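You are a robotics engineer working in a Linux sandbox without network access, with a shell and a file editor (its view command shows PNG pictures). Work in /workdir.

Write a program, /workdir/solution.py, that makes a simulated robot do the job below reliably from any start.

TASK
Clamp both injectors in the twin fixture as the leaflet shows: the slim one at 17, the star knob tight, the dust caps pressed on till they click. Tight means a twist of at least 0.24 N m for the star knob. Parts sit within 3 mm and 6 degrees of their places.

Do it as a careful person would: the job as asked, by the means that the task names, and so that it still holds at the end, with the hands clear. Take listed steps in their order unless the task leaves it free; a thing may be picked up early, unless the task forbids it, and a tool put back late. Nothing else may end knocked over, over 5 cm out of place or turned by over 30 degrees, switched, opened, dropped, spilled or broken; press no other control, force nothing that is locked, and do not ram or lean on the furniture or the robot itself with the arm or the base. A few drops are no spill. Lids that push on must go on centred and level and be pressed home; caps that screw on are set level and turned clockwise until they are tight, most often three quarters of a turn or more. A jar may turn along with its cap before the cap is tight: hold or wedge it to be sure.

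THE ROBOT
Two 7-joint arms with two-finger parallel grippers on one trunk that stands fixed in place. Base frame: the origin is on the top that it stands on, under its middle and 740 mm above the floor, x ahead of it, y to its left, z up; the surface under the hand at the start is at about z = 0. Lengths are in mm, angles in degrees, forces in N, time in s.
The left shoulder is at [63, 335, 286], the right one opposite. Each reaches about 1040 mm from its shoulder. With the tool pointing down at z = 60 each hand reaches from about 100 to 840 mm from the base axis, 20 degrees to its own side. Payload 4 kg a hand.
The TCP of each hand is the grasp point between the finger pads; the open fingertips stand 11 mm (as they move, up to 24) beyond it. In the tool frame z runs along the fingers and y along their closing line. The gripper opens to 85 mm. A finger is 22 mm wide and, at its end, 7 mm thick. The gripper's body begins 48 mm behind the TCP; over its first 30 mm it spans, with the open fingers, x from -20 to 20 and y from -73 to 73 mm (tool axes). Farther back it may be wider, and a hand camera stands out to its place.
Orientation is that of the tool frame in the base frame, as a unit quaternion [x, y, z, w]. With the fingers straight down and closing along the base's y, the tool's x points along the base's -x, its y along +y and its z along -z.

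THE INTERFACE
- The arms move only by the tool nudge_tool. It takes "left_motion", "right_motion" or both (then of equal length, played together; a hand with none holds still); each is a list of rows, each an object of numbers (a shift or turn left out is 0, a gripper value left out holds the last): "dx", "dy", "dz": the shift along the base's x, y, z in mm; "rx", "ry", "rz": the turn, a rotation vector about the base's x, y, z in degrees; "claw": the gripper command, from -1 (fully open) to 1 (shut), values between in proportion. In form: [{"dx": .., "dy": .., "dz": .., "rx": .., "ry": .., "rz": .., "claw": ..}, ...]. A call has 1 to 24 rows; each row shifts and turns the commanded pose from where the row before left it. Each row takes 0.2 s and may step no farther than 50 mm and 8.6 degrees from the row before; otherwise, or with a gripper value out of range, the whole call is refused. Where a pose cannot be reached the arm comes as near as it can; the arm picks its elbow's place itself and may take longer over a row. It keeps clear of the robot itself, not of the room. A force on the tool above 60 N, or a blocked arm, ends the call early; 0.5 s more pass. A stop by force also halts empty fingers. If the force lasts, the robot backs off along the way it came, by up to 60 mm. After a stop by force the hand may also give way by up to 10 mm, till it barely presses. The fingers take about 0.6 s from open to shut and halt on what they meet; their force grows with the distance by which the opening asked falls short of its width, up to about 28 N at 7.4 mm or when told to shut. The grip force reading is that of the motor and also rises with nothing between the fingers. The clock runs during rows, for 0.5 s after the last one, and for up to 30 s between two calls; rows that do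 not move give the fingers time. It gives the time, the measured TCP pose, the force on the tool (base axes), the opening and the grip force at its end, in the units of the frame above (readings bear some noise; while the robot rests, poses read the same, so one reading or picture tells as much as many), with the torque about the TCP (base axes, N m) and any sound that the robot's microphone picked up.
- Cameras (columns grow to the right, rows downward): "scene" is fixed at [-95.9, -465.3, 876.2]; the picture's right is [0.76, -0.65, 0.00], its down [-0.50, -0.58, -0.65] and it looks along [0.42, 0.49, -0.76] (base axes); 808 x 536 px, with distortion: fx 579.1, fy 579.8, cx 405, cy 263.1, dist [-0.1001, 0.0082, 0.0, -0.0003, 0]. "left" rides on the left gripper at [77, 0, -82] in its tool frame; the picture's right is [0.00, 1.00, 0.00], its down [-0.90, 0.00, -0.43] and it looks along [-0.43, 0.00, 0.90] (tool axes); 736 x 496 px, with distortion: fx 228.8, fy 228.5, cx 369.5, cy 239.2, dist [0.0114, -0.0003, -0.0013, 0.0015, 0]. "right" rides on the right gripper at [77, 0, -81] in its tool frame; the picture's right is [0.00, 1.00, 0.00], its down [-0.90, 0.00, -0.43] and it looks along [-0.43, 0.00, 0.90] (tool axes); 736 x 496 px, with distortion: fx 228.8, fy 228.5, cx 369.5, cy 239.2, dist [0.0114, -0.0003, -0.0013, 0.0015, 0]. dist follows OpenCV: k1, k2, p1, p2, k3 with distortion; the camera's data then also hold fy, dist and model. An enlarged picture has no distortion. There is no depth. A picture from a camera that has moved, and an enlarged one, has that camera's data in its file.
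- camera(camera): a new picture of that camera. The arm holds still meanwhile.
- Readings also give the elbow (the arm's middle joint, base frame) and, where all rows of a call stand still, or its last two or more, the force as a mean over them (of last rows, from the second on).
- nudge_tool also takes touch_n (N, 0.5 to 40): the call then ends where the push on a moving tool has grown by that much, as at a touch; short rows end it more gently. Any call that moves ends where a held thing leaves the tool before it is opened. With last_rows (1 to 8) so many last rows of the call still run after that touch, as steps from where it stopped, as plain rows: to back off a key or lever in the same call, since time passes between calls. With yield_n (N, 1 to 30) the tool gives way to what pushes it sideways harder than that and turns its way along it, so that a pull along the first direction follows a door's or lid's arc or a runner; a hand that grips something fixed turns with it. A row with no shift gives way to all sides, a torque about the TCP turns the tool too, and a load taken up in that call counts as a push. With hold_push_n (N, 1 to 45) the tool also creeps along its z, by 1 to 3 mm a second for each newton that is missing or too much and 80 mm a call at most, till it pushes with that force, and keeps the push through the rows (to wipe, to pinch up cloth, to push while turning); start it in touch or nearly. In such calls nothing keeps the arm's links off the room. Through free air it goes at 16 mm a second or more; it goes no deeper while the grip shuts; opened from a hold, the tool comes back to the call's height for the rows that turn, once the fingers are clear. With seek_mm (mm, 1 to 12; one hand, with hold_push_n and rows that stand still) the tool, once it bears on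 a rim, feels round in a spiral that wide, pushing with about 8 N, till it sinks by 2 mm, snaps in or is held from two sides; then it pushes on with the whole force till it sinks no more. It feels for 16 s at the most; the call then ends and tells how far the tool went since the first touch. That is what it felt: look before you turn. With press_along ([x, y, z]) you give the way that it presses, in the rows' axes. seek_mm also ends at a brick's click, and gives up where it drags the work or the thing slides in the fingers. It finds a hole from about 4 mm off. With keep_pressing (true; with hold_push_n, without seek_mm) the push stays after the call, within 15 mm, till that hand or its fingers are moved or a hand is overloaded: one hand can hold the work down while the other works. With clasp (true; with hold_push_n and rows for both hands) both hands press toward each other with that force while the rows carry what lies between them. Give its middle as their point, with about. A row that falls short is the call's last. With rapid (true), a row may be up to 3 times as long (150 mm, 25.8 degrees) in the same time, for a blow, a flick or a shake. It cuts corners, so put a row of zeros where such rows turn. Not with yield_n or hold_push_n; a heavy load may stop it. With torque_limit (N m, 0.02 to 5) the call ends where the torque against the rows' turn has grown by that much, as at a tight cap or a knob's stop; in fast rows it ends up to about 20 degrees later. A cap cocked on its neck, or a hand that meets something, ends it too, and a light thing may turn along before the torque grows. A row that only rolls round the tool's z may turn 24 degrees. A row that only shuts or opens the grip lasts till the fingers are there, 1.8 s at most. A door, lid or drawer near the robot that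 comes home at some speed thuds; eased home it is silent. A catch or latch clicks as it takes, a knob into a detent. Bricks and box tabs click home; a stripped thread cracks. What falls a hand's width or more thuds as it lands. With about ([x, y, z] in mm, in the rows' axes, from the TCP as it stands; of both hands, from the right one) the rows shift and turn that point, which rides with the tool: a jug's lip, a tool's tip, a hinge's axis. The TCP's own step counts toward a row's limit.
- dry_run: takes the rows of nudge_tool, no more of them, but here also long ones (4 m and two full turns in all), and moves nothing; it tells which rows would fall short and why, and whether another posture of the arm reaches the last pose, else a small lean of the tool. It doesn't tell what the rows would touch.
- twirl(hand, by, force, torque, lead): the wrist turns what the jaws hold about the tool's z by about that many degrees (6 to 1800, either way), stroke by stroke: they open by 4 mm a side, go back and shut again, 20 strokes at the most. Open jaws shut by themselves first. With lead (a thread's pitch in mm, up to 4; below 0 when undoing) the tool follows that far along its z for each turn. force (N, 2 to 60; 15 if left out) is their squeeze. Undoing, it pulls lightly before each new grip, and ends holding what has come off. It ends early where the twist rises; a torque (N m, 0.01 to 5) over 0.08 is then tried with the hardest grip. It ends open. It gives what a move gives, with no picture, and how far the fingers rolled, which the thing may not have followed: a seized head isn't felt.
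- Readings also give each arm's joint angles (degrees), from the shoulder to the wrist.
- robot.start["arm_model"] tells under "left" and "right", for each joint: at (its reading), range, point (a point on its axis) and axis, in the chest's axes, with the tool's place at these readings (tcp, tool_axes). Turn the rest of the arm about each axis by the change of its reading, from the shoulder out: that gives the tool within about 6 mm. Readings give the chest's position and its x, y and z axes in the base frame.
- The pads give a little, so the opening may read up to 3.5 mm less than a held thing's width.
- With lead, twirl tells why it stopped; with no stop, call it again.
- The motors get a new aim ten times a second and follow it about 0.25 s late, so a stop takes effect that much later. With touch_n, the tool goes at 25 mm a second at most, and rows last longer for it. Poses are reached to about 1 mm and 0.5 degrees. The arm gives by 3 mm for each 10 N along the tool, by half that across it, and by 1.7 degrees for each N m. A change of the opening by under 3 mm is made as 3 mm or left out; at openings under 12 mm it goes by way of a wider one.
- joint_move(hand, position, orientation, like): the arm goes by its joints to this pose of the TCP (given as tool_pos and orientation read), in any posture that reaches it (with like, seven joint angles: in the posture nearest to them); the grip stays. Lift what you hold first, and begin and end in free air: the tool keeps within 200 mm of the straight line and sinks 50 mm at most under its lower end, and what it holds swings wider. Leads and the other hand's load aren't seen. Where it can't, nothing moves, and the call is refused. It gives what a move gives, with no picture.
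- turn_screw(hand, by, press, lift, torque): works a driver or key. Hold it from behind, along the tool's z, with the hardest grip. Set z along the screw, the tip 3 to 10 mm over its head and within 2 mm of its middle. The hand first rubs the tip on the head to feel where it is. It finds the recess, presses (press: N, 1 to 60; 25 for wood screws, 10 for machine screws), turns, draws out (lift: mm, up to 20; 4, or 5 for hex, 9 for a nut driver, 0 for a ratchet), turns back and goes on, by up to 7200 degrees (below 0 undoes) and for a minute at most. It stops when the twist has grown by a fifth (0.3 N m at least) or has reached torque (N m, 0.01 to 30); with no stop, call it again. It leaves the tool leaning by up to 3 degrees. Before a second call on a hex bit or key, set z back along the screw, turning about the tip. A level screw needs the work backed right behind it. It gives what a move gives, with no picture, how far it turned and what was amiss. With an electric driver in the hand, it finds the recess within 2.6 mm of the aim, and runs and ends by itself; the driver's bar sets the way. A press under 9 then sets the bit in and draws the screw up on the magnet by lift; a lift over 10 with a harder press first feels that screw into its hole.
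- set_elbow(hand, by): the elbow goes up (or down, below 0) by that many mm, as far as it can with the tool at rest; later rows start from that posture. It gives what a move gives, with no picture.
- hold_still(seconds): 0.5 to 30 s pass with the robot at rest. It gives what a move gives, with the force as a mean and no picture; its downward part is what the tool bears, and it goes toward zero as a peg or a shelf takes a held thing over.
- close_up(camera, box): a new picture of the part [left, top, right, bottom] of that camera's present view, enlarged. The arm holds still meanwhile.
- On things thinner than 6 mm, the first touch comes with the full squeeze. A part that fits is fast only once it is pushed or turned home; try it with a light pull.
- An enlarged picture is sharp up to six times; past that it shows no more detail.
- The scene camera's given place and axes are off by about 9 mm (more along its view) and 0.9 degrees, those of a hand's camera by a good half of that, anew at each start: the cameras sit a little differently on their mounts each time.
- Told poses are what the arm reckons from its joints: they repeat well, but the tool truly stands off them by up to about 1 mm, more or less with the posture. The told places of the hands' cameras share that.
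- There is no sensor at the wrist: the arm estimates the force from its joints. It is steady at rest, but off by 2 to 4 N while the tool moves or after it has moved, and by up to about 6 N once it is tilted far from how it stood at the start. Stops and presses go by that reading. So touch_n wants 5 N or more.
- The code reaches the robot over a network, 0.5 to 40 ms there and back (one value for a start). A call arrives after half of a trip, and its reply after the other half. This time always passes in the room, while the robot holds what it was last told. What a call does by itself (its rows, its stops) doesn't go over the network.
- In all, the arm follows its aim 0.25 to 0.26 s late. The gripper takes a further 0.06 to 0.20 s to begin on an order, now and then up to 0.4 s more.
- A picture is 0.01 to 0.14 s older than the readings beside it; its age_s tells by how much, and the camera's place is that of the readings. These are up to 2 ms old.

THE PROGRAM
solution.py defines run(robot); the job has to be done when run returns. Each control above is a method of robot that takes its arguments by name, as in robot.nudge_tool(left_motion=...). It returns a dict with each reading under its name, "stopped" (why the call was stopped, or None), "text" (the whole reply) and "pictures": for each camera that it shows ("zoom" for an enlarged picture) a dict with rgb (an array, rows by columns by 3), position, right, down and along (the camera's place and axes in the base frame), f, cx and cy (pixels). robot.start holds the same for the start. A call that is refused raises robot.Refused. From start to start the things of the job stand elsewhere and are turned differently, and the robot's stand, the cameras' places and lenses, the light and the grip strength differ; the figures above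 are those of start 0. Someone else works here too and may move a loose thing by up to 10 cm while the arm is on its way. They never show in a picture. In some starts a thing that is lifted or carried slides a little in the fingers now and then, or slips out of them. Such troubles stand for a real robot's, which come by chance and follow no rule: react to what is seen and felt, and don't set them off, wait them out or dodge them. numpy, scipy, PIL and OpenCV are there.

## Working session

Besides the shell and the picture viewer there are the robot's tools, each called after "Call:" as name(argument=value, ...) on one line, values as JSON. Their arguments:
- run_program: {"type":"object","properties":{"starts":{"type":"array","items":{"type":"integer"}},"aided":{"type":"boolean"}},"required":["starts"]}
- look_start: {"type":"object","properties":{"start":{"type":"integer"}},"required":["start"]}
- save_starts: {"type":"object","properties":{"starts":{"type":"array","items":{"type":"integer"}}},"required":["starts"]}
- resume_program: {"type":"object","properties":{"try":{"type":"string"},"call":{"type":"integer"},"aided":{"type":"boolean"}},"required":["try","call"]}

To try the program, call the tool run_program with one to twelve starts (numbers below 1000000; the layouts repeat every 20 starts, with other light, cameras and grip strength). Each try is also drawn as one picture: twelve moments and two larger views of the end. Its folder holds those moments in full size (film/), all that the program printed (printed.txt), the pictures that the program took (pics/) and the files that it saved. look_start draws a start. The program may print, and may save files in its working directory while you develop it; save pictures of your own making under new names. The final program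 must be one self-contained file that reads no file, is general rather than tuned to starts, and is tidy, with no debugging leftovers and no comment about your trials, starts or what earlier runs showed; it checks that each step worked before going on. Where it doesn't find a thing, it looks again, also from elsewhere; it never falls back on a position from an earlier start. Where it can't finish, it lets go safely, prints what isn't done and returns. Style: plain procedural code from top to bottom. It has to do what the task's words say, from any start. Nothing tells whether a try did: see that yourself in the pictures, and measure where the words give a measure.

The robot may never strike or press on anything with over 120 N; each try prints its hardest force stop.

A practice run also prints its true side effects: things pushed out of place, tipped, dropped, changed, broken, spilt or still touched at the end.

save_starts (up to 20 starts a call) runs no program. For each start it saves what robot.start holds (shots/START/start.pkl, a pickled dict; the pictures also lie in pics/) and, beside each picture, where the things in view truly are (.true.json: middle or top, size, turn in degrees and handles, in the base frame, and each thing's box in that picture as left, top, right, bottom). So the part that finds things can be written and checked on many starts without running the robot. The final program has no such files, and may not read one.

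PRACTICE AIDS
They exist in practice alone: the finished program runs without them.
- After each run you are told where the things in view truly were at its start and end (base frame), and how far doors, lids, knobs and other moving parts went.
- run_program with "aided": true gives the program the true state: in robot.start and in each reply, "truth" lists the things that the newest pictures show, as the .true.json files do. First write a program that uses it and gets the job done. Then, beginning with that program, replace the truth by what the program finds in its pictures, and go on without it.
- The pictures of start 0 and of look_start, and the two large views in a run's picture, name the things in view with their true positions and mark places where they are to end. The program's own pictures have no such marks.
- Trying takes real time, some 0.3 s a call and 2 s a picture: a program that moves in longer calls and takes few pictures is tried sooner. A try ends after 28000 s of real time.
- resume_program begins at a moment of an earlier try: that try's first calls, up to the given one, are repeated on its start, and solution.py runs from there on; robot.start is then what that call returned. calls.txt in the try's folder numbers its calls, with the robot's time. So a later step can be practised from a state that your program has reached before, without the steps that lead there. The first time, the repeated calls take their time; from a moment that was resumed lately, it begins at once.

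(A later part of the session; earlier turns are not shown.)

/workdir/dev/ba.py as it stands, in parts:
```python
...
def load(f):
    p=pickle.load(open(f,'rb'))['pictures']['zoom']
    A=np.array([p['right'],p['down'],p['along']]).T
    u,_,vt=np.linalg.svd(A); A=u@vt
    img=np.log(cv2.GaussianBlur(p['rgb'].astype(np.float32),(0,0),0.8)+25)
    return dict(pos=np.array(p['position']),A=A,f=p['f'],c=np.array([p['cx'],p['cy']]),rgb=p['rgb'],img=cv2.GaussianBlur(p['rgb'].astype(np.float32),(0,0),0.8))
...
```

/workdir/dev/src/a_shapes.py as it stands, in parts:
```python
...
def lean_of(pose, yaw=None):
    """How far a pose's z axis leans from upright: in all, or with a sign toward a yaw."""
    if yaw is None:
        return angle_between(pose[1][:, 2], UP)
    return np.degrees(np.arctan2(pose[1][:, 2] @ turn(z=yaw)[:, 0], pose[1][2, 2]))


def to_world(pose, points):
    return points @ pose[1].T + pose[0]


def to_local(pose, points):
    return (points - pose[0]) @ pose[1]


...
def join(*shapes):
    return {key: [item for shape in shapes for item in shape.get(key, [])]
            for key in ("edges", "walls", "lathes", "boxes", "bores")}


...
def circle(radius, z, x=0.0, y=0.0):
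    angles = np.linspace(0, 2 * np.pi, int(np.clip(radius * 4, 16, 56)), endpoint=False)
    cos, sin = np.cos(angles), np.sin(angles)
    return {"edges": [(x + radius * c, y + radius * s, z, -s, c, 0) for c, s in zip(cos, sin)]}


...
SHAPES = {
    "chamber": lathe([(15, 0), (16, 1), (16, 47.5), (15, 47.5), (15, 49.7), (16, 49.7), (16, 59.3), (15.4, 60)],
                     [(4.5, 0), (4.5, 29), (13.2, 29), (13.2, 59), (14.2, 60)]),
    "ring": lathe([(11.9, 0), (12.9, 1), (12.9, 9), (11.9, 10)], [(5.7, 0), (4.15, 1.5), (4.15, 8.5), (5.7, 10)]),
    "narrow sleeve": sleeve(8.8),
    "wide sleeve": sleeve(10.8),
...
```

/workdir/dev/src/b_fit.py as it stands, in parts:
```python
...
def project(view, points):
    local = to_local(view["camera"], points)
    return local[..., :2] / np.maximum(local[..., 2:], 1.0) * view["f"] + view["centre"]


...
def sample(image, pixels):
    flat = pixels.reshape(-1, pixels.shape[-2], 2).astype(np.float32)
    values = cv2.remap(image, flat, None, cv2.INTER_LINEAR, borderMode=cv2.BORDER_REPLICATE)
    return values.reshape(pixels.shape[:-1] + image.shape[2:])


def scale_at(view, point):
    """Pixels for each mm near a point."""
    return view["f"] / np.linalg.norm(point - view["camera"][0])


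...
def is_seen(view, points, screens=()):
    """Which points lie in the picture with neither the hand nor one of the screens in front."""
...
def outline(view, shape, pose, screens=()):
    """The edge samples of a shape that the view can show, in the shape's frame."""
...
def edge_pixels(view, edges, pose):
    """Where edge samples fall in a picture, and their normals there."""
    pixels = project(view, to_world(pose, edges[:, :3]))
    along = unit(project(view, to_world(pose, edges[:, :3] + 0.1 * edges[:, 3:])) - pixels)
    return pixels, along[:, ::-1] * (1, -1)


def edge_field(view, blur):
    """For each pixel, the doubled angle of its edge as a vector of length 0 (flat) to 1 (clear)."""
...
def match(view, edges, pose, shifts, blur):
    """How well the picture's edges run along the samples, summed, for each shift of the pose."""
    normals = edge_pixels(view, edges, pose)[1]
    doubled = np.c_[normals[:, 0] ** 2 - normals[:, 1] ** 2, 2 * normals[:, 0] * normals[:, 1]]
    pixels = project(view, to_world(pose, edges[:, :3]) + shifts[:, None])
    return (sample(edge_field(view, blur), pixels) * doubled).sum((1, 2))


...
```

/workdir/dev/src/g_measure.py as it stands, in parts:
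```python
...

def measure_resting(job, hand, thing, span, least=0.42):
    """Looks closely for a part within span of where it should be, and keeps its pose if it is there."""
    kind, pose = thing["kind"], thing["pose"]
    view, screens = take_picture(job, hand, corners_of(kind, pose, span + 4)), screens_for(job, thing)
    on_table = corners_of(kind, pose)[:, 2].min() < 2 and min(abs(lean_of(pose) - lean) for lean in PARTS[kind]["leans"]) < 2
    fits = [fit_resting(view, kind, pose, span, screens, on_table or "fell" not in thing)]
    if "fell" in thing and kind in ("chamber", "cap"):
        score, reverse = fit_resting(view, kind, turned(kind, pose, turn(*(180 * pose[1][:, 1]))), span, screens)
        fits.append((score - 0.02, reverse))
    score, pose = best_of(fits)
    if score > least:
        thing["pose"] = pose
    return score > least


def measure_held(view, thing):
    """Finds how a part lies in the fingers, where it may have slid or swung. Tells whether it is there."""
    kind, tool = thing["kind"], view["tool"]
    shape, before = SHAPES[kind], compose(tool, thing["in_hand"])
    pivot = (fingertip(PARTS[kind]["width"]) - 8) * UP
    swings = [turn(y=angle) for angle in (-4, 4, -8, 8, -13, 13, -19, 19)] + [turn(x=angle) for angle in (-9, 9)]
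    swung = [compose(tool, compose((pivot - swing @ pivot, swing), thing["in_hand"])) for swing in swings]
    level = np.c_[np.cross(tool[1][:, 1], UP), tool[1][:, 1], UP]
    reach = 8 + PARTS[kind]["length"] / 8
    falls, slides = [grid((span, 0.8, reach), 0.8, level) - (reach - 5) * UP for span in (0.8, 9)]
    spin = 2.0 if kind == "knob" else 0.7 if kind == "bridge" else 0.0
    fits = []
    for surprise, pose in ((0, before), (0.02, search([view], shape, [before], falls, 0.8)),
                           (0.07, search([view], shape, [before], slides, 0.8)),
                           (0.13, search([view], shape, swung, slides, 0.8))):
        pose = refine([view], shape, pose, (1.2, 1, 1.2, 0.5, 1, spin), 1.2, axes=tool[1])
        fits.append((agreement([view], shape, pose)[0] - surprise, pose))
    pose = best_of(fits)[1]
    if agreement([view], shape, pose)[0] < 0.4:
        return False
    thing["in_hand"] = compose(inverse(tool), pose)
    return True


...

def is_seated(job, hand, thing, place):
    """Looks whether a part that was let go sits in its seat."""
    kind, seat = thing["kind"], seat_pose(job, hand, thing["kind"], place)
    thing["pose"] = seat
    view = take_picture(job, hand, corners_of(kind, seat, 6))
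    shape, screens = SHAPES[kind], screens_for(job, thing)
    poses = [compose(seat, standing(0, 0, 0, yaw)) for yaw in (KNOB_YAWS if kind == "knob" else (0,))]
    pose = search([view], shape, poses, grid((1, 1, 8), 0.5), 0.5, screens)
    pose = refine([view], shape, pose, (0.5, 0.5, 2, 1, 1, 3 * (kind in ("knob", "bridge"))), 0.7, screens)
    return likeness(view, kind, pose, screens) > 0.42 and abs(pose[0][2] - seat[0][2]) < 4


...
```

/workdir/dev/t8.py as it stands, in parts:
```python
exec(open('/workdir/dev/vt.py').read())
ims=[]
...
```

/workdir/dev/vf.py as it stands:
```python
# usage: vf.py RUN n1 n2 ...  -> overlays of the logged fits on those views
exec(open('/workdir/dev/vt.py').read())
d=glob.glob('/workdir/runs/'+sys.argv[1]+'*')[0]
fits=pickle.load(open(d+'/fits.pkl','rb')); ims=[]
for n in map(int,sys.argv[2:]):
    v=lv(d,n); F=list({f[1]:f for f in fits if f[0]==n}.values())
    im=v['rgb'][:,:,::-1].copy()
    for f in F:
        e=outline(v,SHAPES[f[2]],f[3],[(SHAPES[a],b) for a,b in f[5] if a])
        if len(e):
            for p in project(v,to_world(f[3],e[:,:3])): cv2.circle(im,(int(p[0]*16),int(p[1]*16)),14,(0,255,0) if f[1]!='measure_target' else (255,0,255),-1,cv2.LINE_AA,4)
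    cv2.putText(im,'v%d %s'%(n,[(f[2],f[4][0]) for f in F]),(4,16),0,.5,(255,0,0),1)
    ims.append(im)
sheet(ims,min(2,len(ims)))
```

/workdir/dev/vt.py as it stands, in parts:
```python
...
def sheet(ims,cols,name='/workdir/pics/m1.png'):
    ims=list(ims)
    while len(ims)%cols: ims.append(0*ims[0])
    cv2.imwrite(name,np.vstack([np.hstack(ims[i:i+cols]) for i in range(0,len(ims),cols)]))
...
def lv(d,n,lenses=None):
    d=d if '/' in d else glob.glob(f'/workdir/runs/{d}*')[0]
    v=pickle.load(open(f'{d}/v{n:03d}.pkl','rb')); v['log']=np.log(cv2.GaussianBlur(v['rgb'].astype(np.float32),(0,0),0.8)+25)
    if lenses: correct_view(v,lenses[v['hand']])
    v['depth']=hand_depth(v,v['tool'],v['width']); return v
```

```bash
cd /workdir && python3 dev/sm.py 019_start62 019_start63 | cut -c1-190 | head -70; python3 dev/sm.py 019_start64 | cut -c1-190 | head -50;  python3 dev/sm.py 019_start65 | cut -c1-190 | head -40
```

```text
019_start62 957.6
  c66 chamber 52: <nudge_tool fit_part ['heard: thud']
  c67 chamber 52: FORCED DROP chamber 0.47 [349. 319. 146.]
  c67 chamber 52: LOSE chamber [349. 319. 176.] fit_part
  c72 chamber 52: examine v25 chamber [156. 470. 15.] 0.53 [148.84 457.38 63.46] lean 90.2 Terr [30.8 2.4 33.5] tilt 0 cpu 5.5
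  c72 chamber 52: find_lost v24 chamber left (array([160., 485., 64.]), 90.2, None)
  c72 chamber 52: plan None cpu 0.8
  c72 chamber 52: plan None cpu 0.1
  c72 chamber 52: LOSE chamber [120. 456. 30.] g
  c72 chamber 52: LOSE chamber [149. 457. 63.] g
  c75 chamber 52: find_lost v26 chamber left (array([119., 455., -0.]), 0.0, None)
  c79 chamber 52: examine v30 chamber [158. 477. 14.] 0.8 [156.94 477.57 15.72] lean 90.0 Terr [0.9 -0.4 -0.3] tilt 89 cpu 5.3
  c79 chamber 52: find_lost v28 chamber left (array([149., 449., 16.]), 90.0, None)
  c103 chamber -52: plan (left, cost, 20, pick, [384, 66, 27, 188, -41, 0], lift, 0, end, [276, 1, 39, 289, 49, 0], (TO, [252.0, 564.0, 0.0], 0.0)) cpu 0.3
  c118 chamber -52: set_down [252. 564. 0.] 0.0
  c246 slim injector 52: target (0.86, 201) [1.47 0.2]
  c290 bridge 0: <nudge_tool fit_part ['heard: thud']
  c291 bridge 0: FORCED DROP bridge 0.62 [312. 36. 179.]
  c291 bridge 0: LOSE bridge [312. 36. 184.] fit_part
  c297 bridge 0: examine v70 bridge [443. -5. 3.] 0.92 [443.44 -1.96 4.62] lean 0.0 Terr [0.4 0. -0.4] tilt 0 cpu 13.7
  c297 bridge 0: find_lost v68 bridge left (array([443., -2., -0.]), 0.0, None)
  c298 bridge 0: plan (left, cost, 87, pick, [451, -33, 28, 129, 15, 0], lift, 0, end, [604, -52, 29, 182, 15, 0], (TO, [486.0, -210.0, 0.0], 0.0)) cpu 0.2
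  c314 bridge 0: set_down [486. -210. 0.] 0.0
  c355 washer 0: <nudge_tool fit_part ['heard: thud']
  c356 washer 0: FORCED DROP washer 0.72 [283. 58. 179.]
  c356 washer 0: LOSE washer [283. 58. 181.] fit_part
  c362 washer 0: examine v82 washer [105. 65. 1.] 0.77 [107.02 65.06 2.08] lean 0.0 Terr [0. 0.1 0.1] tilt 0 cpu 0.2
  c362 washer 0: find_lost v80 washer left (array([107., 65., 0.]), 0.0, None)
019_start63 620.7
  c68 chamber 52: FORCED DROP chamber 0.53 [267. 36. 80.]
  c68 chamber 52: LOSE chamber [267. 36. 110.] fit_part
  c74 chamber 52: find_lost v24 chamber left None Terr [-47. -126.6 0.] tilt 0
  c79 chamber 52: examine v30 chamber [59. 38. 15.] 0.29 [58.53 17.42 30.26] lean 124.6 Terr [-3.5 10.4 14.3] tilt 90 cpu 5.8
  c79 chamber 52: find_lost v27 chamber left None Terr [-47. -126.6 0.] tilt 0
  c83 chamber 52: find_lost v31 chamber left None Terr [-47. -126.6 0.] tilt 0
  c106 chamber -52: find_lost v38 chamber left None Terr [-68. -10.6 -14.] tilt 0
  c110 chamber -52: examine v42 chamber [60. 37. 16.] 0.35 [58.79 11.86 29.32] lean 125.1 Terr [-3.2 4.9 13.3] tilt 90 cpu 6.6
  c110 chamber -52: find_lost v40 chamber left None Terr [-68. -10.6 -14.] tilt 0
  c113 chamber -52: find_lost v43 chamber left None Terr [-68. -10.6 -14.] tilt 0
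  c116 chamber -52: find_lost v45 chamber left None Terr [-68. -10.6 -14.] tilt 0
  c119 chamber -52: find_lost v47 chamber left None Terr [-68. -10.6 -14.] tilt 0
  c125 chamber -52: find_lost v49 chamber right None Terr [-68. -10.6 -14.] tilt 0
  c130 chamber -52: find_lost v51 chamber left None Terr [-68. -10.6 -14.] tilt 0
  c135 chamber -52: find_lost v53 chamber right None Terr [-68. -10.6 -14.] tilt 0
  c140 chamber -52: find_lost v55 chamber left None Terr [-68. -10.6 -14.] tilt 0
  c146 chamber -52: examine v59 chamber [567. -920. 15.] 0.0 [576.84 -937.24 16.01] lean 90.0 Terr [241.8 -984.2 -28.] tilt 0 cpu 0.7
  c146 chamber -52: find_lost v57 chamber right None Terr [-68. -10.6 -14.] tilt 0
  c151 chamber -52: find_lost v60 chamber left None Terr [-68. -10.6 -14.] tilt 0
  c156 chamber -52: find_lost v62 chamber right None Terr [-68. -10.6 -14.] tilt 0
  c159 chamber -52: find_lost v64 chamber right None Terr [-68. -10.6 -14.] tilt 0
  c162 chamber -52: find_lost v66 chamber right None Terr [-68. -10.6 -14.] tilt 0
  c166 chamber -52: examine v70 chamber [63. 37. 15.] 0.36 [48.27 11.29 23.65] lean 106.7 Terr [-13.7 4.3 7.6] tilt 90 cpu 5.0
  c166 chamber -52: find_lost v68 chamber right None Terr [-68. -10.6 -14.] tilt 0
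  c172 chamber -52: find_lost v71 chamber left None Terr [-68. -10.6 -14.] tilt 0
  c175 chamber -52: find_lost v73 chamber left None Terr [-68. -10.6 -14.] tilt 0
  c181 chamber -52: find_lost v75 chamber right None Terr [-68. -10.6 -14.] tilt 0
  c186 chamber -52: find_lost v77 chamber left None Terr [-68. -10.6 -14.] tilt 0
  c191 chamber -52: find_lost v79 chamber right None Terr [-68. -10.6 -14.] tilt 0
  c196 chamber -52: find_lost v81 chamber left None Terr [-68. -10.6 -14.] tilt 0
  c201 chamber -52: find_lost v83 chamber right None Terr [-68. -10.6 -14.] tilt 0
  c206 chamber -52: find_lost v85 chamber left None Terr [-68. -10.6 -14.] tilt 0
  c211 chamber -52: find_lost v87 chamber right None Terr [-68. -10.6 -14.] tilt 0
  c214 chamber -52: find_lost v89 chamber right None Terr [-68. -10.6 -14.] tilt 0
  c217 chamber -52: find_lost v91 chamber right None Terr [-68. -10.6 -14.] tilt 0
  c221 chamber -52: examine v95 chamber [63. 37. 15.] 0.35 [47.76 12.83 24.46] lean 106.8 Terr [-14.2 5.8 8.5] tilt 90 cpu 5.3
  c221 chamber -52: find_lost v93 chamber right None Terr [-68. -10.6 -14.] tilt 0
  c227 chamber -52: find_lost v96 chamber left None Terr [-68. -10.6 -14.] tilt 0
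  c230 chamber -52: find_lost v98 chamber left None Terr [-68. -10.6 -14.] tilt 0
  c236 chamber -52: find_lost v100 chamber right None Terr [-68. -10.6 -14.] tilt 0
  c241 chamber -52: find_lost v102 chamber left None Terr [-68. -10.6 -14.] tilt 0
019_start64 1628.0
  c65 chamber 52: <nudge_tool fit_part ['heard: thud, thud']
  c66 chamber 52: FORCED DROP chamber 0.75 [356. 217. 171.]
  c66 chamber 52: LOSE chamber [356. 217. 201.] fit_part
  c71 chamber 52: find_lost v24 chamber left None Terr [205.1 -151.9 0.] tilt 0
  c74 chamber 52: find_lost v26 chamber left None Terr [205.1 -151.9 0.] tilt 0
  c78 chamber 52: examine v30 chamber [383. -54. 15.] 0.74 [382.51 -49.69 15.93] lean 90.0 Terr [0.5 0.3 -0.1] tilt 90 cpu 11.9
  c78 chamber 52: find_lost v28 chamber left (array([373., -21., 16.]), 90.0, None)
  c80 chamber 52: <dry_run plan_carry ['right hand would fall short: row 10 (row 10: the arm would meet the other arm; short by 49.0 mm and 0.0 degrees; another posture of the arm reaches th
  c81 chamber 52: <dry_run plan_carry ["right hand would fall short: row 14, 15, 16 (row 14: the arm would meet the robot's body; short by 8.0 mm and 4.0 degrees; another posture of the arm 
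  c82 chamber 52: <dry_run plan_carry ['right hand would fall short: row 10, 11, 12, 13, 14 (row 10: the arm would meet the other arm; short by 80.0 mm and 0.0 degrees; another posture of th
  c83 chamber 52: <dry_run plan_carry ['right hand would fall short: row 10, 11, 12, 13, 14 (row 10: the arm would meet the other arm; short by 80.0 mm and 0.0 degrees; another posture of th
  c84 chamber 52: plan (left, cost, 37, pick, [254, 21, 60, 179, -29, 0], lift, 0, end, [273, -2, 60, 213, -29, 0], (TO, [198.0, 240.0, 0.0], 0.0)) cpu 1.4
  c101 chamber 52: set_down [198. 240. 0.] 0.0
  c120 chamber 52: push {'touch_n': 14.0} True foot 22.8 xy [0.15 0.27] F [-1.6, 3.5, 10.4] w 32.0
  c125 chamber -52: plan (right, cost, 0, pick, [489, 55, 28, 234, -23, 0], lift, 0, end, [273, 82, 29, 258, -23, 0], (TO, [188.0, -92.0, 16.0], 90.0)) cpu 3.4
  c143 chamber -52: set_down [188. -92. 16.] 90.0
  c144 chamber -52: plan (right, cost, 22, pick, [415, 20, 26, 320, 50, 0], lift, 0, end, [293, 37, 40, 134, -40, 0], (TO, [90.0, -120.0, 0.0], 0.0)) cpu 0.5
  c162 chamber -52: set_down [90. -120. 0.] 0.0
  c200 ring 52: FORCED DROP ring 0.64 [347. 344. 132.]
  c200 ring 52: LOSE ring [347. 344. 137.] fit_part
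  c205 ring 52: examine v51 ring [394. 297. 4.] 0.78 [394.6 297.98 7.43] lean 22.3 Terr [-0.4 -0. -1.6] tilt 157 cpu 2.4
  c205 ring 52: find_lost v50 ring left (array([393., 298., 3.]), 22.3, None)
  c275 wide sleeve -52: plan (left, cost, 88, pick, [361, -65, 36, 245, -23, 0], lift, 0, end, [344, -56, 89, 106, -23, 0], None) cpu 0.5
  c285 wide sleeve -52: FORCED DROP wide sleeve 0.26 [118. 81. 57.]
  c285 wide sleeve -52: LOSE wide sleeve [118. 81. 73.] fit_part
  c290 wide sleeve -52: examine v67 wide sleeve [96. 58. 14.] 0.93 [99.31 54.9 15.53] lean 0.0 Terr [-0.7 0.9 -0.5] tilt 0 cpu 0.7
  c290 wide sleeve -52: find_lost v66 wide sleeve left (array([99., 55., -0.]), 0.0, None)
  c304 wide sleeve -52: held v70 True (0.79, 233) slid [1.19 -0.58 2.32] rot [0.09 -1.33 0.] Terr [0.1 0.2 -0.8] tilt 1 w 33.6
  c324 slim injector 52: <nudge_tool fit_part ['heard: thud']
  c325 slim injector 52: FORCED DROP slim injector 0.23 [329. 428. 159.]
  c325 slim injector 52: LOSE slim injector [329. 428. 219.] fit_part
  c331 slim injector 52: examine v76 slim injector [244. 424. 5.] 0.4 [237.35 428.87 10.93] lean 88.2 Terr [0.3 -0.1 -0.1] tilt 87 cpu 15.1
  c332 slim injector 52: examine v77 slim injector [291. 8. 7.] 0.32 [285.71 17.18 41.6] lean 117.2 Terr [48.7 -411.8 30.6] tilt 87 cpu 19.4
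  c332 slim injector 52: find_lost v74 slim injector left None Terr [92.3 -1. 49.] tilt 87
  c336 slim injector 52: examine v80 slim injector [244. 425. 7.] 0.49 [239.42 429.49 11.22] lean 88.0 Terr [2.4 0.5 0.2] tilt 87 cpu 12.0
  c336 slim injector 52: find_lost v78 slim injector left None Terr [92.3 -1. 49.] tilt 87
  c340 slim injector 52: examine v83 slim injector [245. 425. 5.] 0.36 [238.19 428.6 11.53] lean 87.4 Terr [1.2 -0.4 0.5] tilt 87 cpu 12.4
  c341 slim injector 52: examine v84 slim injector [73. 765. 6.] 0.64 [58.83 767.24 11.17] lean 88.0 Terr [-178.2 338.2 0.2] tilt 87 cpu 1.1
  c341 slim injector 52: find_lost v81 slim injector left (array([119., 769., 9.]), 88.0, None)
  c342 slim injector 52: plan (left, cost, 1, pick, [438, 88, 28, 94, -10, 0], lift, 0, end, [473, 34, 29, 226, -10, 0], (TO, [460.0, 641.0, 9.0], 88.0)) cpu 1.7
  c345 slim injector 52: standing v85 slim injector False (0.14, 0) [126.35 780.43 9.05] lean 88.2 Terr [-170.6 349.5 -0.] tilt 87 pick_up
  c345 slim injector 52: LOSE slim injector [59. 767. 11.] g
  c345 slim injector 52: pick False w 29.4 0.1 [-106, 37, -25, 106, 35, 47, 57]
  c350 slim injector 52: examine v88 slim injector [217. 435. 6.] 0.51 [241.45 427.93 11.27] lean 87.9 Terr [4.5 -1.1 0.3] tilt 87 cpu 8.7
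  c350 slim injector 52: find_lost v86 slim injector left None Terr [-178.2 338.2 49.] tilt 87
  c354 slim injector 52: examine v91 slim injector [248. 424. 6.] 0.57 [239.21 431.02 11.63] lean 87.6 Terr [2.2 2. 0.6] tilt 87 cpu 13.2
  c354 slim injector 52: find_lost v89 slim injector left (array([183., 453., 9.]), 87.6, None)
  c354 slim injector 52: plan None cpu 0.1
  c354 slim injector 52: LOSE slim injector [239. 431. 12.] g
019_start65 2078.3
  c108 ring 52: FORCED DROP ring 0.72 [279. 50. 99.]
  c108 ring 52: LOSE ring [279. 50. 104.] fit_part
  c115 ring 52: examine v34 ring [221. 58. 3.] 0.95 [220.84 59.25 4.76] lean 0.0 Terr [0.8 0.2 -0.2] tilt 0 cpu 0.7
  c115 ring 52: find_lost v32 ring right (array([221., 59., -0.]), 0.0, None)
  c198 wide sleeve -52: FORCED DROP wide sleeve 0.89 [347. -59. 123.]
  c198 wide sleeve -52: LOSE wide sleeve [347. -59. 139.] fit_part
  c204 wide sleeve -52: examine v51 wide sleeve [416. -73. 14.] 0.7 [416.2 -72.64 16.28] lean 76.8 Terr [0.2 0.4 0.3] tilt 76 cpu 10.6
  c204 wide sleeve -52: find_lost v49 wide sleeve left (array([401., -74., 13.]), 76.8, None)
  c205 wide sleeve -52: plan (left, cost, 3, pick, [493, -57, 31, 62, -17, 0], lift, 0, end, [652, -73, 31, 163, -17, 0], (TO, [252.0, -226.0, 13.0], 77.0)) cpu 3.3
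  c222 wide sleeve -52: set_down [252. -226. 13.] 77.0
  c253 slim injector 52: FORCED DROP slim injector 0.21 [418. 242. 159.]
  c253 slim injector 52: LOSE slim injector [418. 242. 219.] fit_part
  c258 slim injector 52: find_lost v61 slim injector left None Terr [-19. -42.1 -4.] tilt 5
  c261 slim injector 52: find_lost v63 slim injector left None Terr [-19. -42.1 -4.] tilt 5
  c264 slim injector 52: find_lost v65 slim injector left None Terr [-19. -42.1 -4.] tilt 5
  c268 slim injector 52: examine v69 slim injector [450. 222. 0.] 0.23 [428.01 252.25 63.28] lean 88.0 Terr [-9. -31.8 -0.7] tilt 5 cpu 9.7
  c269 slim injector 52: examine v70 slim injector [414. 294. 0.] 0.24 [422.61 258.64 109.05] lean 105.6 Terr [-14.4 -25.4 45.1] tilt 5 cpu 9.1
  c270 slim injector 52: examine v71 slim injector [414. 258. 52.] 0.24 [422.15 259.94 100.95] lean 88.3 Terr [-14.8 -24.1 36.9] tilt 5 cpu 8.4
  c271 slim injector 52: examine v72 slim injector [414. 222. 52.] 0.23 [427.46 252.42 63.03] lean 88.1 Terr [-9.5 -31.6 -1.] tilt 5 cpu 10.3
  c272 slim injector 52: examine v73 slim injector [414. 186. 0.] 0.19 [416.54 215.69 133.2] lean 88.3 Terr [-20.5 -68.3 69.2] tilt 5 cpu 9.7
  c273 slim injector 52: examine v74 slim injector [450. 258. 52.] 0.22 [425.41 252.2 63.68] lean 87.7 Terr [-11.6 -31.8 -0.3] tilt 5 cpu 8.1
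  c274 slim injector 52: examine v75 slim injector [450. 186. 0.] 0.17 [415.48 172.44 96.3] lean 88.1 Terr [-21.5 -111.6 32.3] tilt 5 cpu 10.1
  c275 slim injector 52: examine v76 slim injector [450. 294. 52.] 0.2 [442.41 260.42 91.74] lean 50.1 Terr [5.4 -23.6 27.7] tilt 5 cpu 12.6
  c276 slim injector 52: examine v77 slim injector [414. 330. 0.] 0.2 [406.38 309.55 62.48] lean 88.0 Terr [-30.6 25.6 -1.5] tilt 5 cpu 12.1
  c277 slim injector 52: examine v78 slim injector [450. 330. 0.] 0.19 [438.52 302.65 63.22] lean 88.0 Terr [1.5 18.6 -0.8] tilt 5 cpu 10.0
  c278 slim injector 52: examine v79 slim injector [378. 114. 0.] 0.3 [383.27 75.38 46.71] lean 49.7 Terr [-53.7 -208.6 -17.3] tilt 5 cpu 23.8
  c279 slim injector 52: examine v80 slim injector [342. 114. 0.] 0.27 [304.66 77.63 91.89] lean 88.3 Terr [-132.3 -206.4 27.9] tilt 5 cpu 15.4
  c280 slim injector 52: examine v81 slim injector [378. 78. 7.] 0.35 [378.86 50.69 18.] lean 88.1 Terr [-58.1 -233.3 -46.] tilt 5 cpu 19.3
  c281 slim injector 52: examine v82 slim injector [306. 114. 0.] 0.24 [306.65 82.78 87.95] lean 88.3 Terr [-130.4 -201.2 23.9] tilt 5 cpu 17.6
  c282 slim injector 52: examine v83 slim injector [342. 78. 7.] 0.32 [379.07 47. 18.42] lean 87.7 Terr [-57.9 -237. -45.6] tilt 5 cpu 23.8
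  c283 slim injector 52: examine v84 slim injector [306. 78. 7.] 0.28 [338.8 45.86 102.53] lean 50.1 Terr [-98.2 -238.1 38.5] tilt 5 cpu 17.3
  c284 slim injector 52: examine v85 slim injector [378. 42. 7.] 0.34 [382.28 59.17 39.96] lean 117.0 Terr [-54.7 -224.8 -24.] tilt 5 cpu 26.2
  c284 slim injector 52: find_lost v67 slim injector left None Terr [-19. -42.1 -4.] tilt 5
  c288 slim injector 52: examine v88 slim injector [450. 222. 0.] 0.22 [450.22 253.44 71.44] lean 73.6 Terr [13.2 -30.6 7.4] tilt 5 cpu 11.1
  c289 slim injector 52: examine v89 slim injector [414. 294. 0.] 0.17 [420.45 256.08 63.23] lean 88.0 Terr [-16.6 -27.9 -0.8] tilt 5 cpu 10.8
  c290 slim injector 52: examine v90 slim injector [414. 258. 52.] 0.23 [447.66 253.63 72.23] lean 72.3 Terr [10.7 -30.4 8.2] tilt 5 cpu 12.5
  c291 slim injector 52: examine v91 slim injector [414. 222. 52.] 0.19 [420.59 255.5 63.6] lean 87.8 Terr [-16.4 -28.5 -0.4] tilt 5 cpu 15.2
  c292 slim injector 52: examine v92 slim injector [414. 186. 0.] 0.18 [429.91 157.16 126.1] lean 88.2 Terr [-7.1 -126.8 62.1] tilt 5 cpu 14.4
  c293 slim injector 52: examine v93 slim injector [450. 258. 52.] 0.23 [449.22 253.65 71.98] lean 72.5 Terr [12.2 -30.3 8.] tilt 5 cpu 12.5
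```

```bash
cd /workdir && python3 dev/vf.py 019_start64 76 91 && cp pics/m1.png pics/a.png && python3 dev/vf.py 019_start60 69 186 && python3 -c "
import cv2,numpy as np
cv2.imwrite('/workdir/pics/m1.png',np.vstack([cv2.imread('/workdir/pics/a.png'),cv2.imread('/workdir/pics/m1.png')]))"
```

```text
(no output)
```

View /workdir/pics/m1.png

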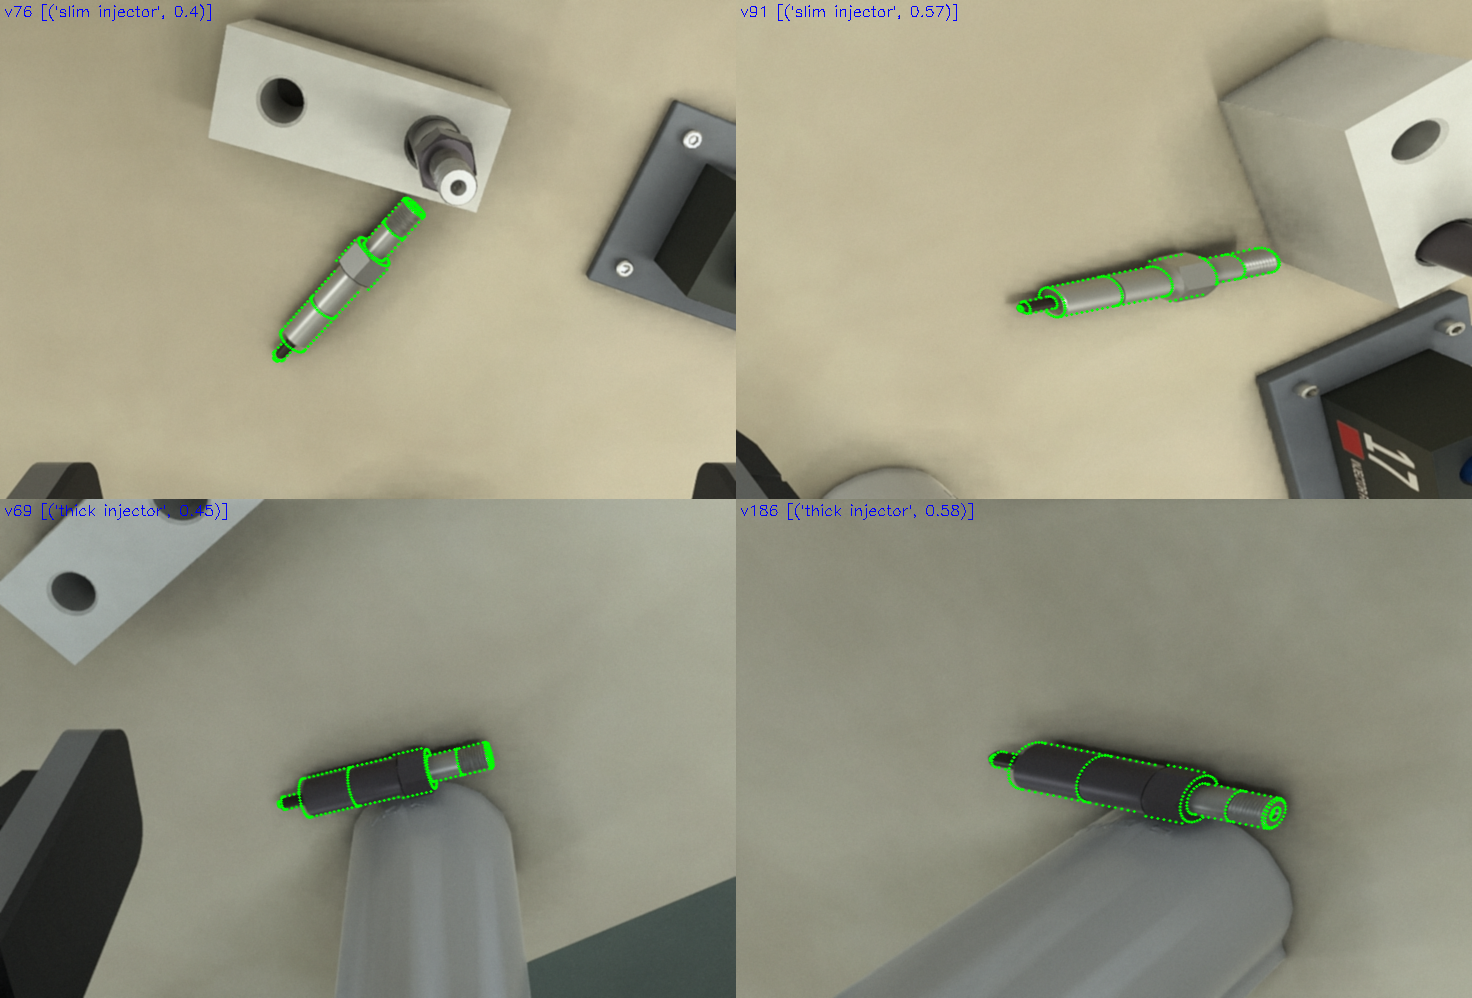

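```bash
cd /workdir && cat > dev/t9.py <<'EOF'
exec(open('/workdir/dev/vt.py').read())
import collections
def groups(v,kind,pose,screens):
    e=outline(v,SHAPES[kind],pose,screens); n=edge_pixels(v,e,pose)[1]
    dbl=np.c_[n[:,0]**2-n[:,1]**2,2*n[:,0]*n[:,1]]
    s=(sample(edge_field(v,scale_at(v,pose[0])*.25),project(v,to_world(pose,e[:,:3]))[None])[0]*dbl).sum(1)
    r=np.hypot(e[:,0],e[:,1]).round(1)
    for k in range(len(e)):
        yield (('wall',float(r[k]),int(e[k,2]//17*17)) if abs(e[k,5])>.9 else ('rim',float(r[k]),float(e[k,2]))),s[k]
want=sys.argv[1]
G=collections.defaultdict(lambda:collections.defaultdict(list))
for d in sorted(glob.glob('/workdir/runs/01[89]*')):
    F=pickle.load(open(d+'/fits.pkl','rb')); cnt=collections.Counter()
    for n,by,kind,pose,sc,scr in F:
        if not kind.endswith(want) or sc[0]<.4: continue
        mode='lying' if 60<lean_of(pose)<120 else 'inverted' if lean_of(pose)>120 else by
        cnt[mode]+=1
        if cnt[mode]>8: continue
        v=lv(d,n)
        for g,s in groups(v,kind,pose,[(SHAPES[a],b) for a,b in scr if a]): G[g][mode].append(s)
modes=['lying','inverted','measure_resting','measure_held','is_seated']; print(modes)
for g in sorted(G,key=lambda g:(g[0],g[2],g[1])): print(g,['%.2f/%d'%(np.mean(G[g][m]),len(G[g][m])) if G[g][m] else '-' for m in modes])
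EOF
python3 dev/t9.py injector; python3 dev/t9.py chamber
python3 - <<'EOF'
exec(open('/workdir/dev/vt.py').read())
a=lv('019_start64',91)['rgb'][215:345,255:565,::-1]; b=lv('019_start60',186)['rgb'][220:350,245:555,::-1]
c=lv('019_start63',30)['rgb'][:,:,::-1]; e=lv('019_start63',70)['rgb'][:,:,::-1]
top=np.hstack([cv2.resize(x,(736,309),interpolation=cv2.INTER_CUBIC) for x in (a,(255*(b/255)**.6).astype(np.uint8))])
cv2.imwrite('/workdir/pics/m1.png',np.vstack([top,np.hstack([c,e])]))
EOF
```

```text
['lying', 'inverted', 'measure_resting', 'measure_held', 'is_seated']
('rim', 1.5, 0.0) ['0.37/124', '-', '-', '-', '-']
('rim', 3.5, 2.5) ['0.38/137', '-', '-', '0.57/15', '-']
('rim', 3.5, 16.0) ['0.72/19', '-', '-', '-', '-']
('rim', 8.5, 16.0) ['0.14/203', '-', '-', '0.83/107', '-']
('rim', 10.5, 16.0) ['-0.01/104', '-', '-', '0.81/84', '-']
('rim', 8.5, 44.0) ['0.23/221', '-', '-', '0.47/107', '0.87/25']
('rim', 10.5, 44.0) ['0.48/102', '-', '0.90/2', '0.57/84', '0.71/14']
('rim', 8.5, 68.0) ['0.12/19', '-', '-', '-', '-']
('rim', 6.9, 87.2) ['0.59/227', '-', '0.68/447', '0.63/125', '0.60/140']
('rim', 10.4, 87.2) ['0.44/499', '-', '0.69/974', '0.80/98', '0.59/305']
('rim', 6.9, 103.5) ['0.43/229', '-', '0.83/448', '0.59/118', '0.78/140']
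('rim', 1.5, 118.2) ['0.23/16', '-', '0.67/448', '0.52/139', '0.74/160']
('rim', 6.9, 119.2) ['0.24/231', '-', '0.49/852', '0.31/231', '0.53/270']
('rim', 2.9, 120.0) ['0.42/201', '-', '0.88/512', '0.96/160', '0.68/160']
('rim', 6.2, 120.0) ['0.33/302', '-', '0.80/768', '0.82/237', '0.73/240']
('wall', 3.5, 0) ['0.82/94', '-', '-', '-', '-']
('wall', 8.5, 17) ['0.74/157', '-', '-', '0.73/84', '-']
('wall', 10.5, 17) ['0.67/70', '-', '-', '0.87/56', '-']
('wall', 8.5, 34) ['0.79/174', '-', '0.89/42', '0.59/84', '0.78/30']
('wall', 10.5, 34) ['0.73/70', '-', '0.80/51', '0.79/56', '0.75/29']
('wall', 8.5, 51) ['0.83/102', '-', '0.91/16', '0.78/12', '-']
('wall', 10.5, 51) ['0.71/69', '-', '0.54/60', '0.87/24', '0.74/16']
('wall', 11.5, 68) ['0.52/233', '-', '0.42/420', '0.33/59', '0.46/140']
('wall', 6.9, 85) ['0.58/153', '-', '0.82/300', '0.95/43', '0.62/100']
('wall', 6.9, 102) ['0.57/214', '-', '0.89/420', '0.90/57', '0.79/140']
['lying', 'inverted', 'measure_resting', 'measure_held', 'is_seated']
('rim', 4.5, 0.0) ['0.08/113', '-', '0.17/8', '0.04/7', '0.20/9']
('rim', 15.0, 0.0) ['0.84/595', '-', '0.95/15', '0.99/73', '-']
('rim', 16.0, 1.0) ['0.85/672', '-', '0.86/1215', '0.96/585', '0.79/7']
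('rim', 4.5, 29.0) ['-0.00/18', '-', '-0.03/183', '0.01/22', '-0.03/105']
('rim', 13.2, 29.0) ['0.72/35', '-', '0.41/623', '0.26/170', '0.36/289']
('rim', 15.0, 47.5) ['0.45/420', '-', '0.72/597', '0.71/411', '0.89/129']
('rim', 16.0, 47.5) ['0.43/673', '-', '0.76/1282', '0.67/567', '0.90/412']
('rim', 15.0, 49.7) ['0.60/188', '-', '-', '-', '-']
('rim', 16.0, 49.7) ['0.52/633', '-', '0.77/1279', '0.63/563', '0.86/414']
('rim', 13.2, 59.0) ['0.88/219', '-', '0.98/2432', '0.97/928', '0.97/870']
('rim', 16.0, 59.3) ['0.71/687', '-', '0.93/2551', '0.76/951', '0.96/923']
('rim', 14.2, 60.0) ['0.90/582', '-', '0.84/2682', '0.87/1133', '0.88/935']
('rim', 15.4, 60.0) ['0.85/725', '-', '0.85/2682', '0.86/1146', '0.82/934']
('wall', 16.0, 0) ['0.92/254', '-', '0.78/565', '0.95/264', '0.86/12']
('wall', 16.0, 17) ['0.92/285', '-', '0.85/672', '0.84/282', '0.48/111']
('wall', 15.0, 34) ['0.84/22', '-', '-', '0.96/6', '-']
('wall', 16.0, 34) ['0.85/209', '-', '0.92/478', '0.70/152', '0.86/166']
('wall', 16.0, 51) ['0.86/132', '-', '0.97/285', '0.86/98', '0.91/102']
```

View /workdir/pics/m1.png

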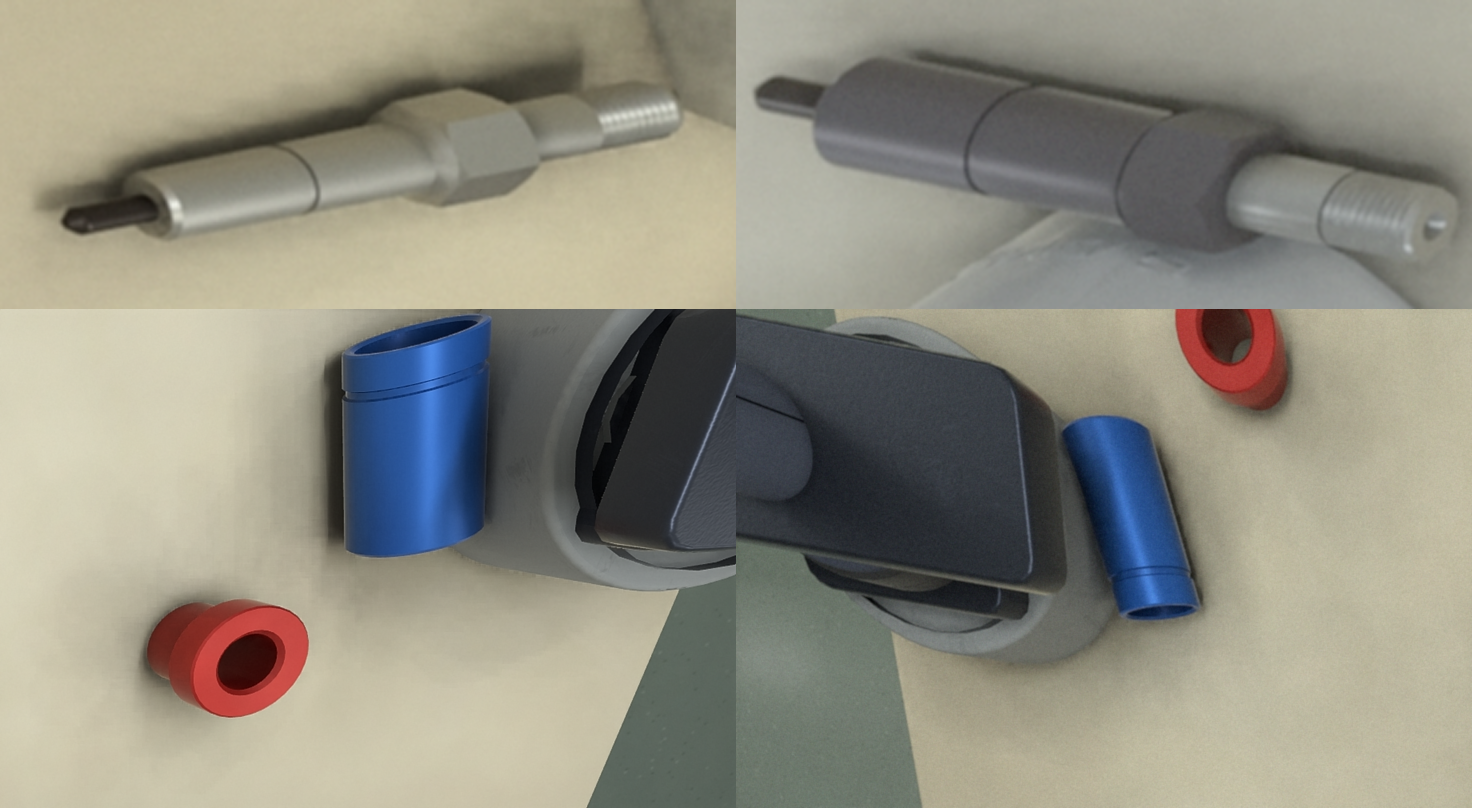

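```bash
cd /workdir && cat > dev/t10.py <<'EOF'
exec(open('/workdir/dev/vt.py').read())
import collections
def collect(want,pat='/workdir/runs/01[89]*',cap=6,least=.4):
    out=[]
    for d in sorted(glob.glob(pat)):
        F=pickle.load(open(d+'/fits.pkl','rb')); cnt=collections.Counter()
        for n,by,kind,pose,sc,scr in F:
            if not kind.endswith(want) or sc[0]<least: continue
            mode='lying' if 60<lean_of(pose)<120 else 'inverted' if lean_of(pose)>120 else by[8:]
            if mode=='lying' and pose[0][1]>700: continue
            cnt[mode]+=1
            if cnt[mode]>(cap if mode in('lying','inverted') else 2): continue
            out.append((mode,lv(d,n),kind,pose,[(SHAPES[a],b) for a,b in scr if a]))
    return out
def scan(S,r0,z0,modes,kinds=None):
    res=[]
    for mode in modes:
        dr,dz=np.arange(-1.5,1.6,.25),np.arange(-3,3.1,.25); T=np.zeros((len(dr),len(dz))); N=0
        for m,v,kind,pose,scr in S:
            if m!=mode or (kinds and kind not in kinds): continue
            e=np.array(circle(r0,z0)['edges']); e=e[is_seen(v,to_world(pose,e[:,:3]),[(SHAPES[kind],pose),*scr])]
            if not len(e): continue
            N+=len(e)
            for i,a in enumerate(dr):
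                ee=e.copy(); ee[:,:2]*=(r0+a)/r0
                T[i]+=match(v,ee,pose,dz[:,None]*pose[1][:,2],scale_at(v,pose[0])*.25)
        if N:
            i,j=np.unravel_index(T.argmax(),T.shape); res.append('%s %.2f -> r%.2f z%.2f %.2f'%(mode,T[6,12]/N,r0+dr[i],z0+dz[j],T.max()/N))
    print((r0,z0),' | '.join(res))
if __name__=='__main__' and len(sys.argv)>1:
    S=collect(sys.argv[1])
    for kind in sorted({s[2] for s in S}):
        e=np.array(SHAPES[kind]['edges']); print(kind)
        for z,r in sorted({(x[2],round(float(np.hypot(x[0],x[1])),1)) for x in e}): scan(S,r,float(z),['lying','inverted','held','resting'],[kind])
EOF
python3 dev/t10.py injector;  python3 dev/t10.py chamber
```

```text
slim injector
(1.5, 0.0) lying 0.21 -> r2.75 z2.00 0.42
(3.5, 2.5) lying 0.34 -> r3.25 z2.75 0.35 | held 0.57 -> r4.50 z0.25 0.80
(3.5, 16.0) lying 0.72 -> r3.75 z16.00 0.76
(8.5, 16.0) lying 0.17 -> r8.75 z19.00 0.32 | held 0.83 -> r8.75 z16.25 0.85
(8.5, 44.0) lying 0.27 -> r7.00 z45.25 0.31 | held 0.47 -> r8.25 z44.50 0.57
(8.5, 68.0) lying 0.12 -> r7.50 z67.75 0.44
(6.9, 87.2) lying 0.39 -> r7.15 z86.95 0.43 | held 0.49 -> r5.40 z84.45 0.75 | resting 0.56 -> r7.15 z87.45 0.60
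(10.4, 87.2) lying 0.46 -> r10.65 z87.45 0.49 | held 0.78 -> r10.65 z88.20 0.88 | resting 0.69 -> r10.40 z87.45 0.71
(6.9, 103.5) lying 0.51 -> r6.40 z103.50 0.55 | held 0.56 -> r6.65 z103.75 0.68 | resting 0.85 -> r6.90 z103.75 0.85
(1.5, 118.2) lying 0.23 -> r2.00 z116.70 0.27 | held 0.49 -> r3.00 z119.95 0.94 | resting 0.71 -> r3.00 z120.20 0.90
(6.9, 119.2) lying 0.28 -> r5.65 z119.70 0.37 | held 0.32 -> r6.15 z119.95 0.78 | resting 0.47 -> r6.15 z120.20 0.78
(2.9, 120.0) lying 0.34 -> r2.15 z117.75 0.47 | held 0.94 -> r2.90 z120.00 0.94 | resting 0.90 -> r2.90 z120.00 0.90
(6.2, 120.0) lying 0.29 -> r5.70 z119.25 0.38 | held 0.81 -> r6.20 z120.00 0.81 | resting 0.79 -> r6.20 z120.00 0.79
thick injector
(1.5, 0.0) lying 0.55 -> r1.00 z0.25 0.59
(3.5, 2.5) lying 0.45 -> r3.75 z2.00 0.57
(3.5, 16.0) 
(10.5, 16.0) lying 0.01 -> r10.25 z18.50 0.65 | held 0.81 -> r10.25 z15.25 0.83
(10.5, 44.0) lying 0.44 -> r10.50 z44.00 0.44 | held 0.57 -> r11.00 z43.25 0.78
(10.5, 68.0) 
(6.9, 87.2) lying 0.72 -> r6.15 z86.95 0.74 | held 0.84 -> r5.40 z84.20 0.91
(10.4, 87.2) lying 0.45 -> r8.90 z87.45 0.50 | held 0.82 -> r8.90 z84.95 0.89
(6.9, 103.5) lying 0.29 -> r6.15 z103.50 0.32 | held 0.64 -> r6.90 z104.25 0.67
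(1.5, 118.2) held 0.56 -> r3.00 z119.95 0.99
(6.9, 119.2) lying 0.13 -> r5.40 z117.70 0.52 | held 0.30 -> r6.15 z119.95 0.78
(2.9, 120.0) lying 0.39 -> r1.40 z117.00 0.66 | held 0.99 -> r2.90 z120.00 0.99
(6.2, 120.0) lying 0.29 -> r4.70 z117.00 0.49 | held 0.84 -> r6.20 z120.00 0.84
chamber
(4.5, 0.0) lying 0.08 -> r5.00 z3.00 0.18 | held 0.04 -> r6.00 z3.00 0.29
(15.0, 0.0) lying 0.84 -> r14.75 z0.00 0.87 | held 0.99 -> r15.00 z0.00 0.99
(16.0, 1.0) lying 0.85 -> r16.00 z0.75 0.86 | held 0.95 -> r16.00 z1.25 0.96 | resting 0.87 -> r15.75 z0.50 0.88
(4.5, 29.0) lying -0.00 -> r6.00 z28.75 0.89 | held -0.02 -> r6.00 z28.50 0.82 | resting -0.12 -> r5.00 z31.50 0.66
(13.2, 29.0) lying 0.72 -> r13.20 z29.00 0.72 | held 0.31 -> r13.20 z29.25 0.31 | resting 0.46 -> r13.20 z29.25 0.47
(15.0, 47.5) lying 0.45 -> r13.50 z46.75 0.60 | held 0.72 -> r16.00 z47.00 0.80 | resting 0.69 -> r16.25 z50.25 0.82
(16.0, 47.5) lying 0.43 -> r16.25 z47.00 0.51 | held 0.69 -> r16.00 z47.00 0.79 | resting 0.76 -> r16.00 z46.75 0.87
(15.0, 49.7) lying 0.60 -> r13.75 z50.45 0.70
(16.0, 49.7) lying 0.52 -> r16.00 z49.95 0.56 | held 0.62 -> r16.00 z46.95 0.80 | resting 0.83 -> r16.00 z46.95 0.87
(13.2, 59.0) lying 0.88 -> r13.20 z59.25 0.90 | held 0.97 -> r13.20 z59.00 0.97 | resting 0.98 -> r13.20 z59.00 0.98
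(16.0, 59.3) lying 0.71 -> r15.50 z60.05 0.83 | held 0.78 -> r15.25 z59.80 0.87 | resting 0.93 -> r16.00 z59.30 0.93
(14.2, 60.0) lying 0.90 -> r14.20 z60.00 0.90 | held 0.88 -> r13.20 z59.25 0.96 | resting 0.84 -> r13.20 z59.00 0.98
(15.4, 60.0) lying 0.85 -> r14.40 z60.00 0.85 | held 0.87 -> r15.40 z60.00 0.87 | resting 0.83 -> r15.90 z59.25 0.93
```

```bash
cd /workdir && cat > /tmp/x.py <<'EOF'
import sys; sys.argv=sys.argv[:1]
exec(open('/workdir/dev/t10.py').read())
ims=[]
for run,ns in (('019_start60',(69,76,244,181)),('019_start64',(76,80))):
    d=glob.glob('/workdir/runs/'+run)[0]; F=pickle.load(open(d+'/fits.pkl','rb'))
    for n in ns:
        f=[f for f in F if f[0]==n][-1]; v=lv(d,n); pose=f[3]
        a,b=project(v,to_world(pose,np.array([[0,0,-8.],[0,0,128]]))); L=np.linalg.norm(b-a); u=(b-a)/L; k=730/L
        M=np.array([[u[0],u[1],0],[-u[1],u[0],0]])*k; M[:,2]=np.array([0,100])-M[:,:2]@a
        im=cv2.warpAffine((255*(v['rgb']/255)**.6).astype(np.uint8)[:,:,::-1],M,(736,200),flags=cv2.INTER_CUBIC).copy()
        e=outline(v,SHAPES[f[2]],pose)
        for p in project(v,to_world(pose,e[:,:3]))@M[:,:2].T+M[:,2]: cv2.circle(im,(int(p[0]*16),int(p[1]*16)),14,(0,255,0),-1,cv2.LINE_AA,4)
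        cv2.putText(im,'%d %s'%(n,to_local(pose,v['camera'][0]).round()),(4,16),0,.5,(255,0,0),1); ims.append(im)
sheet(ims,2)
EOF
python3 /tmp/x.py
```

```text
(no output)
```

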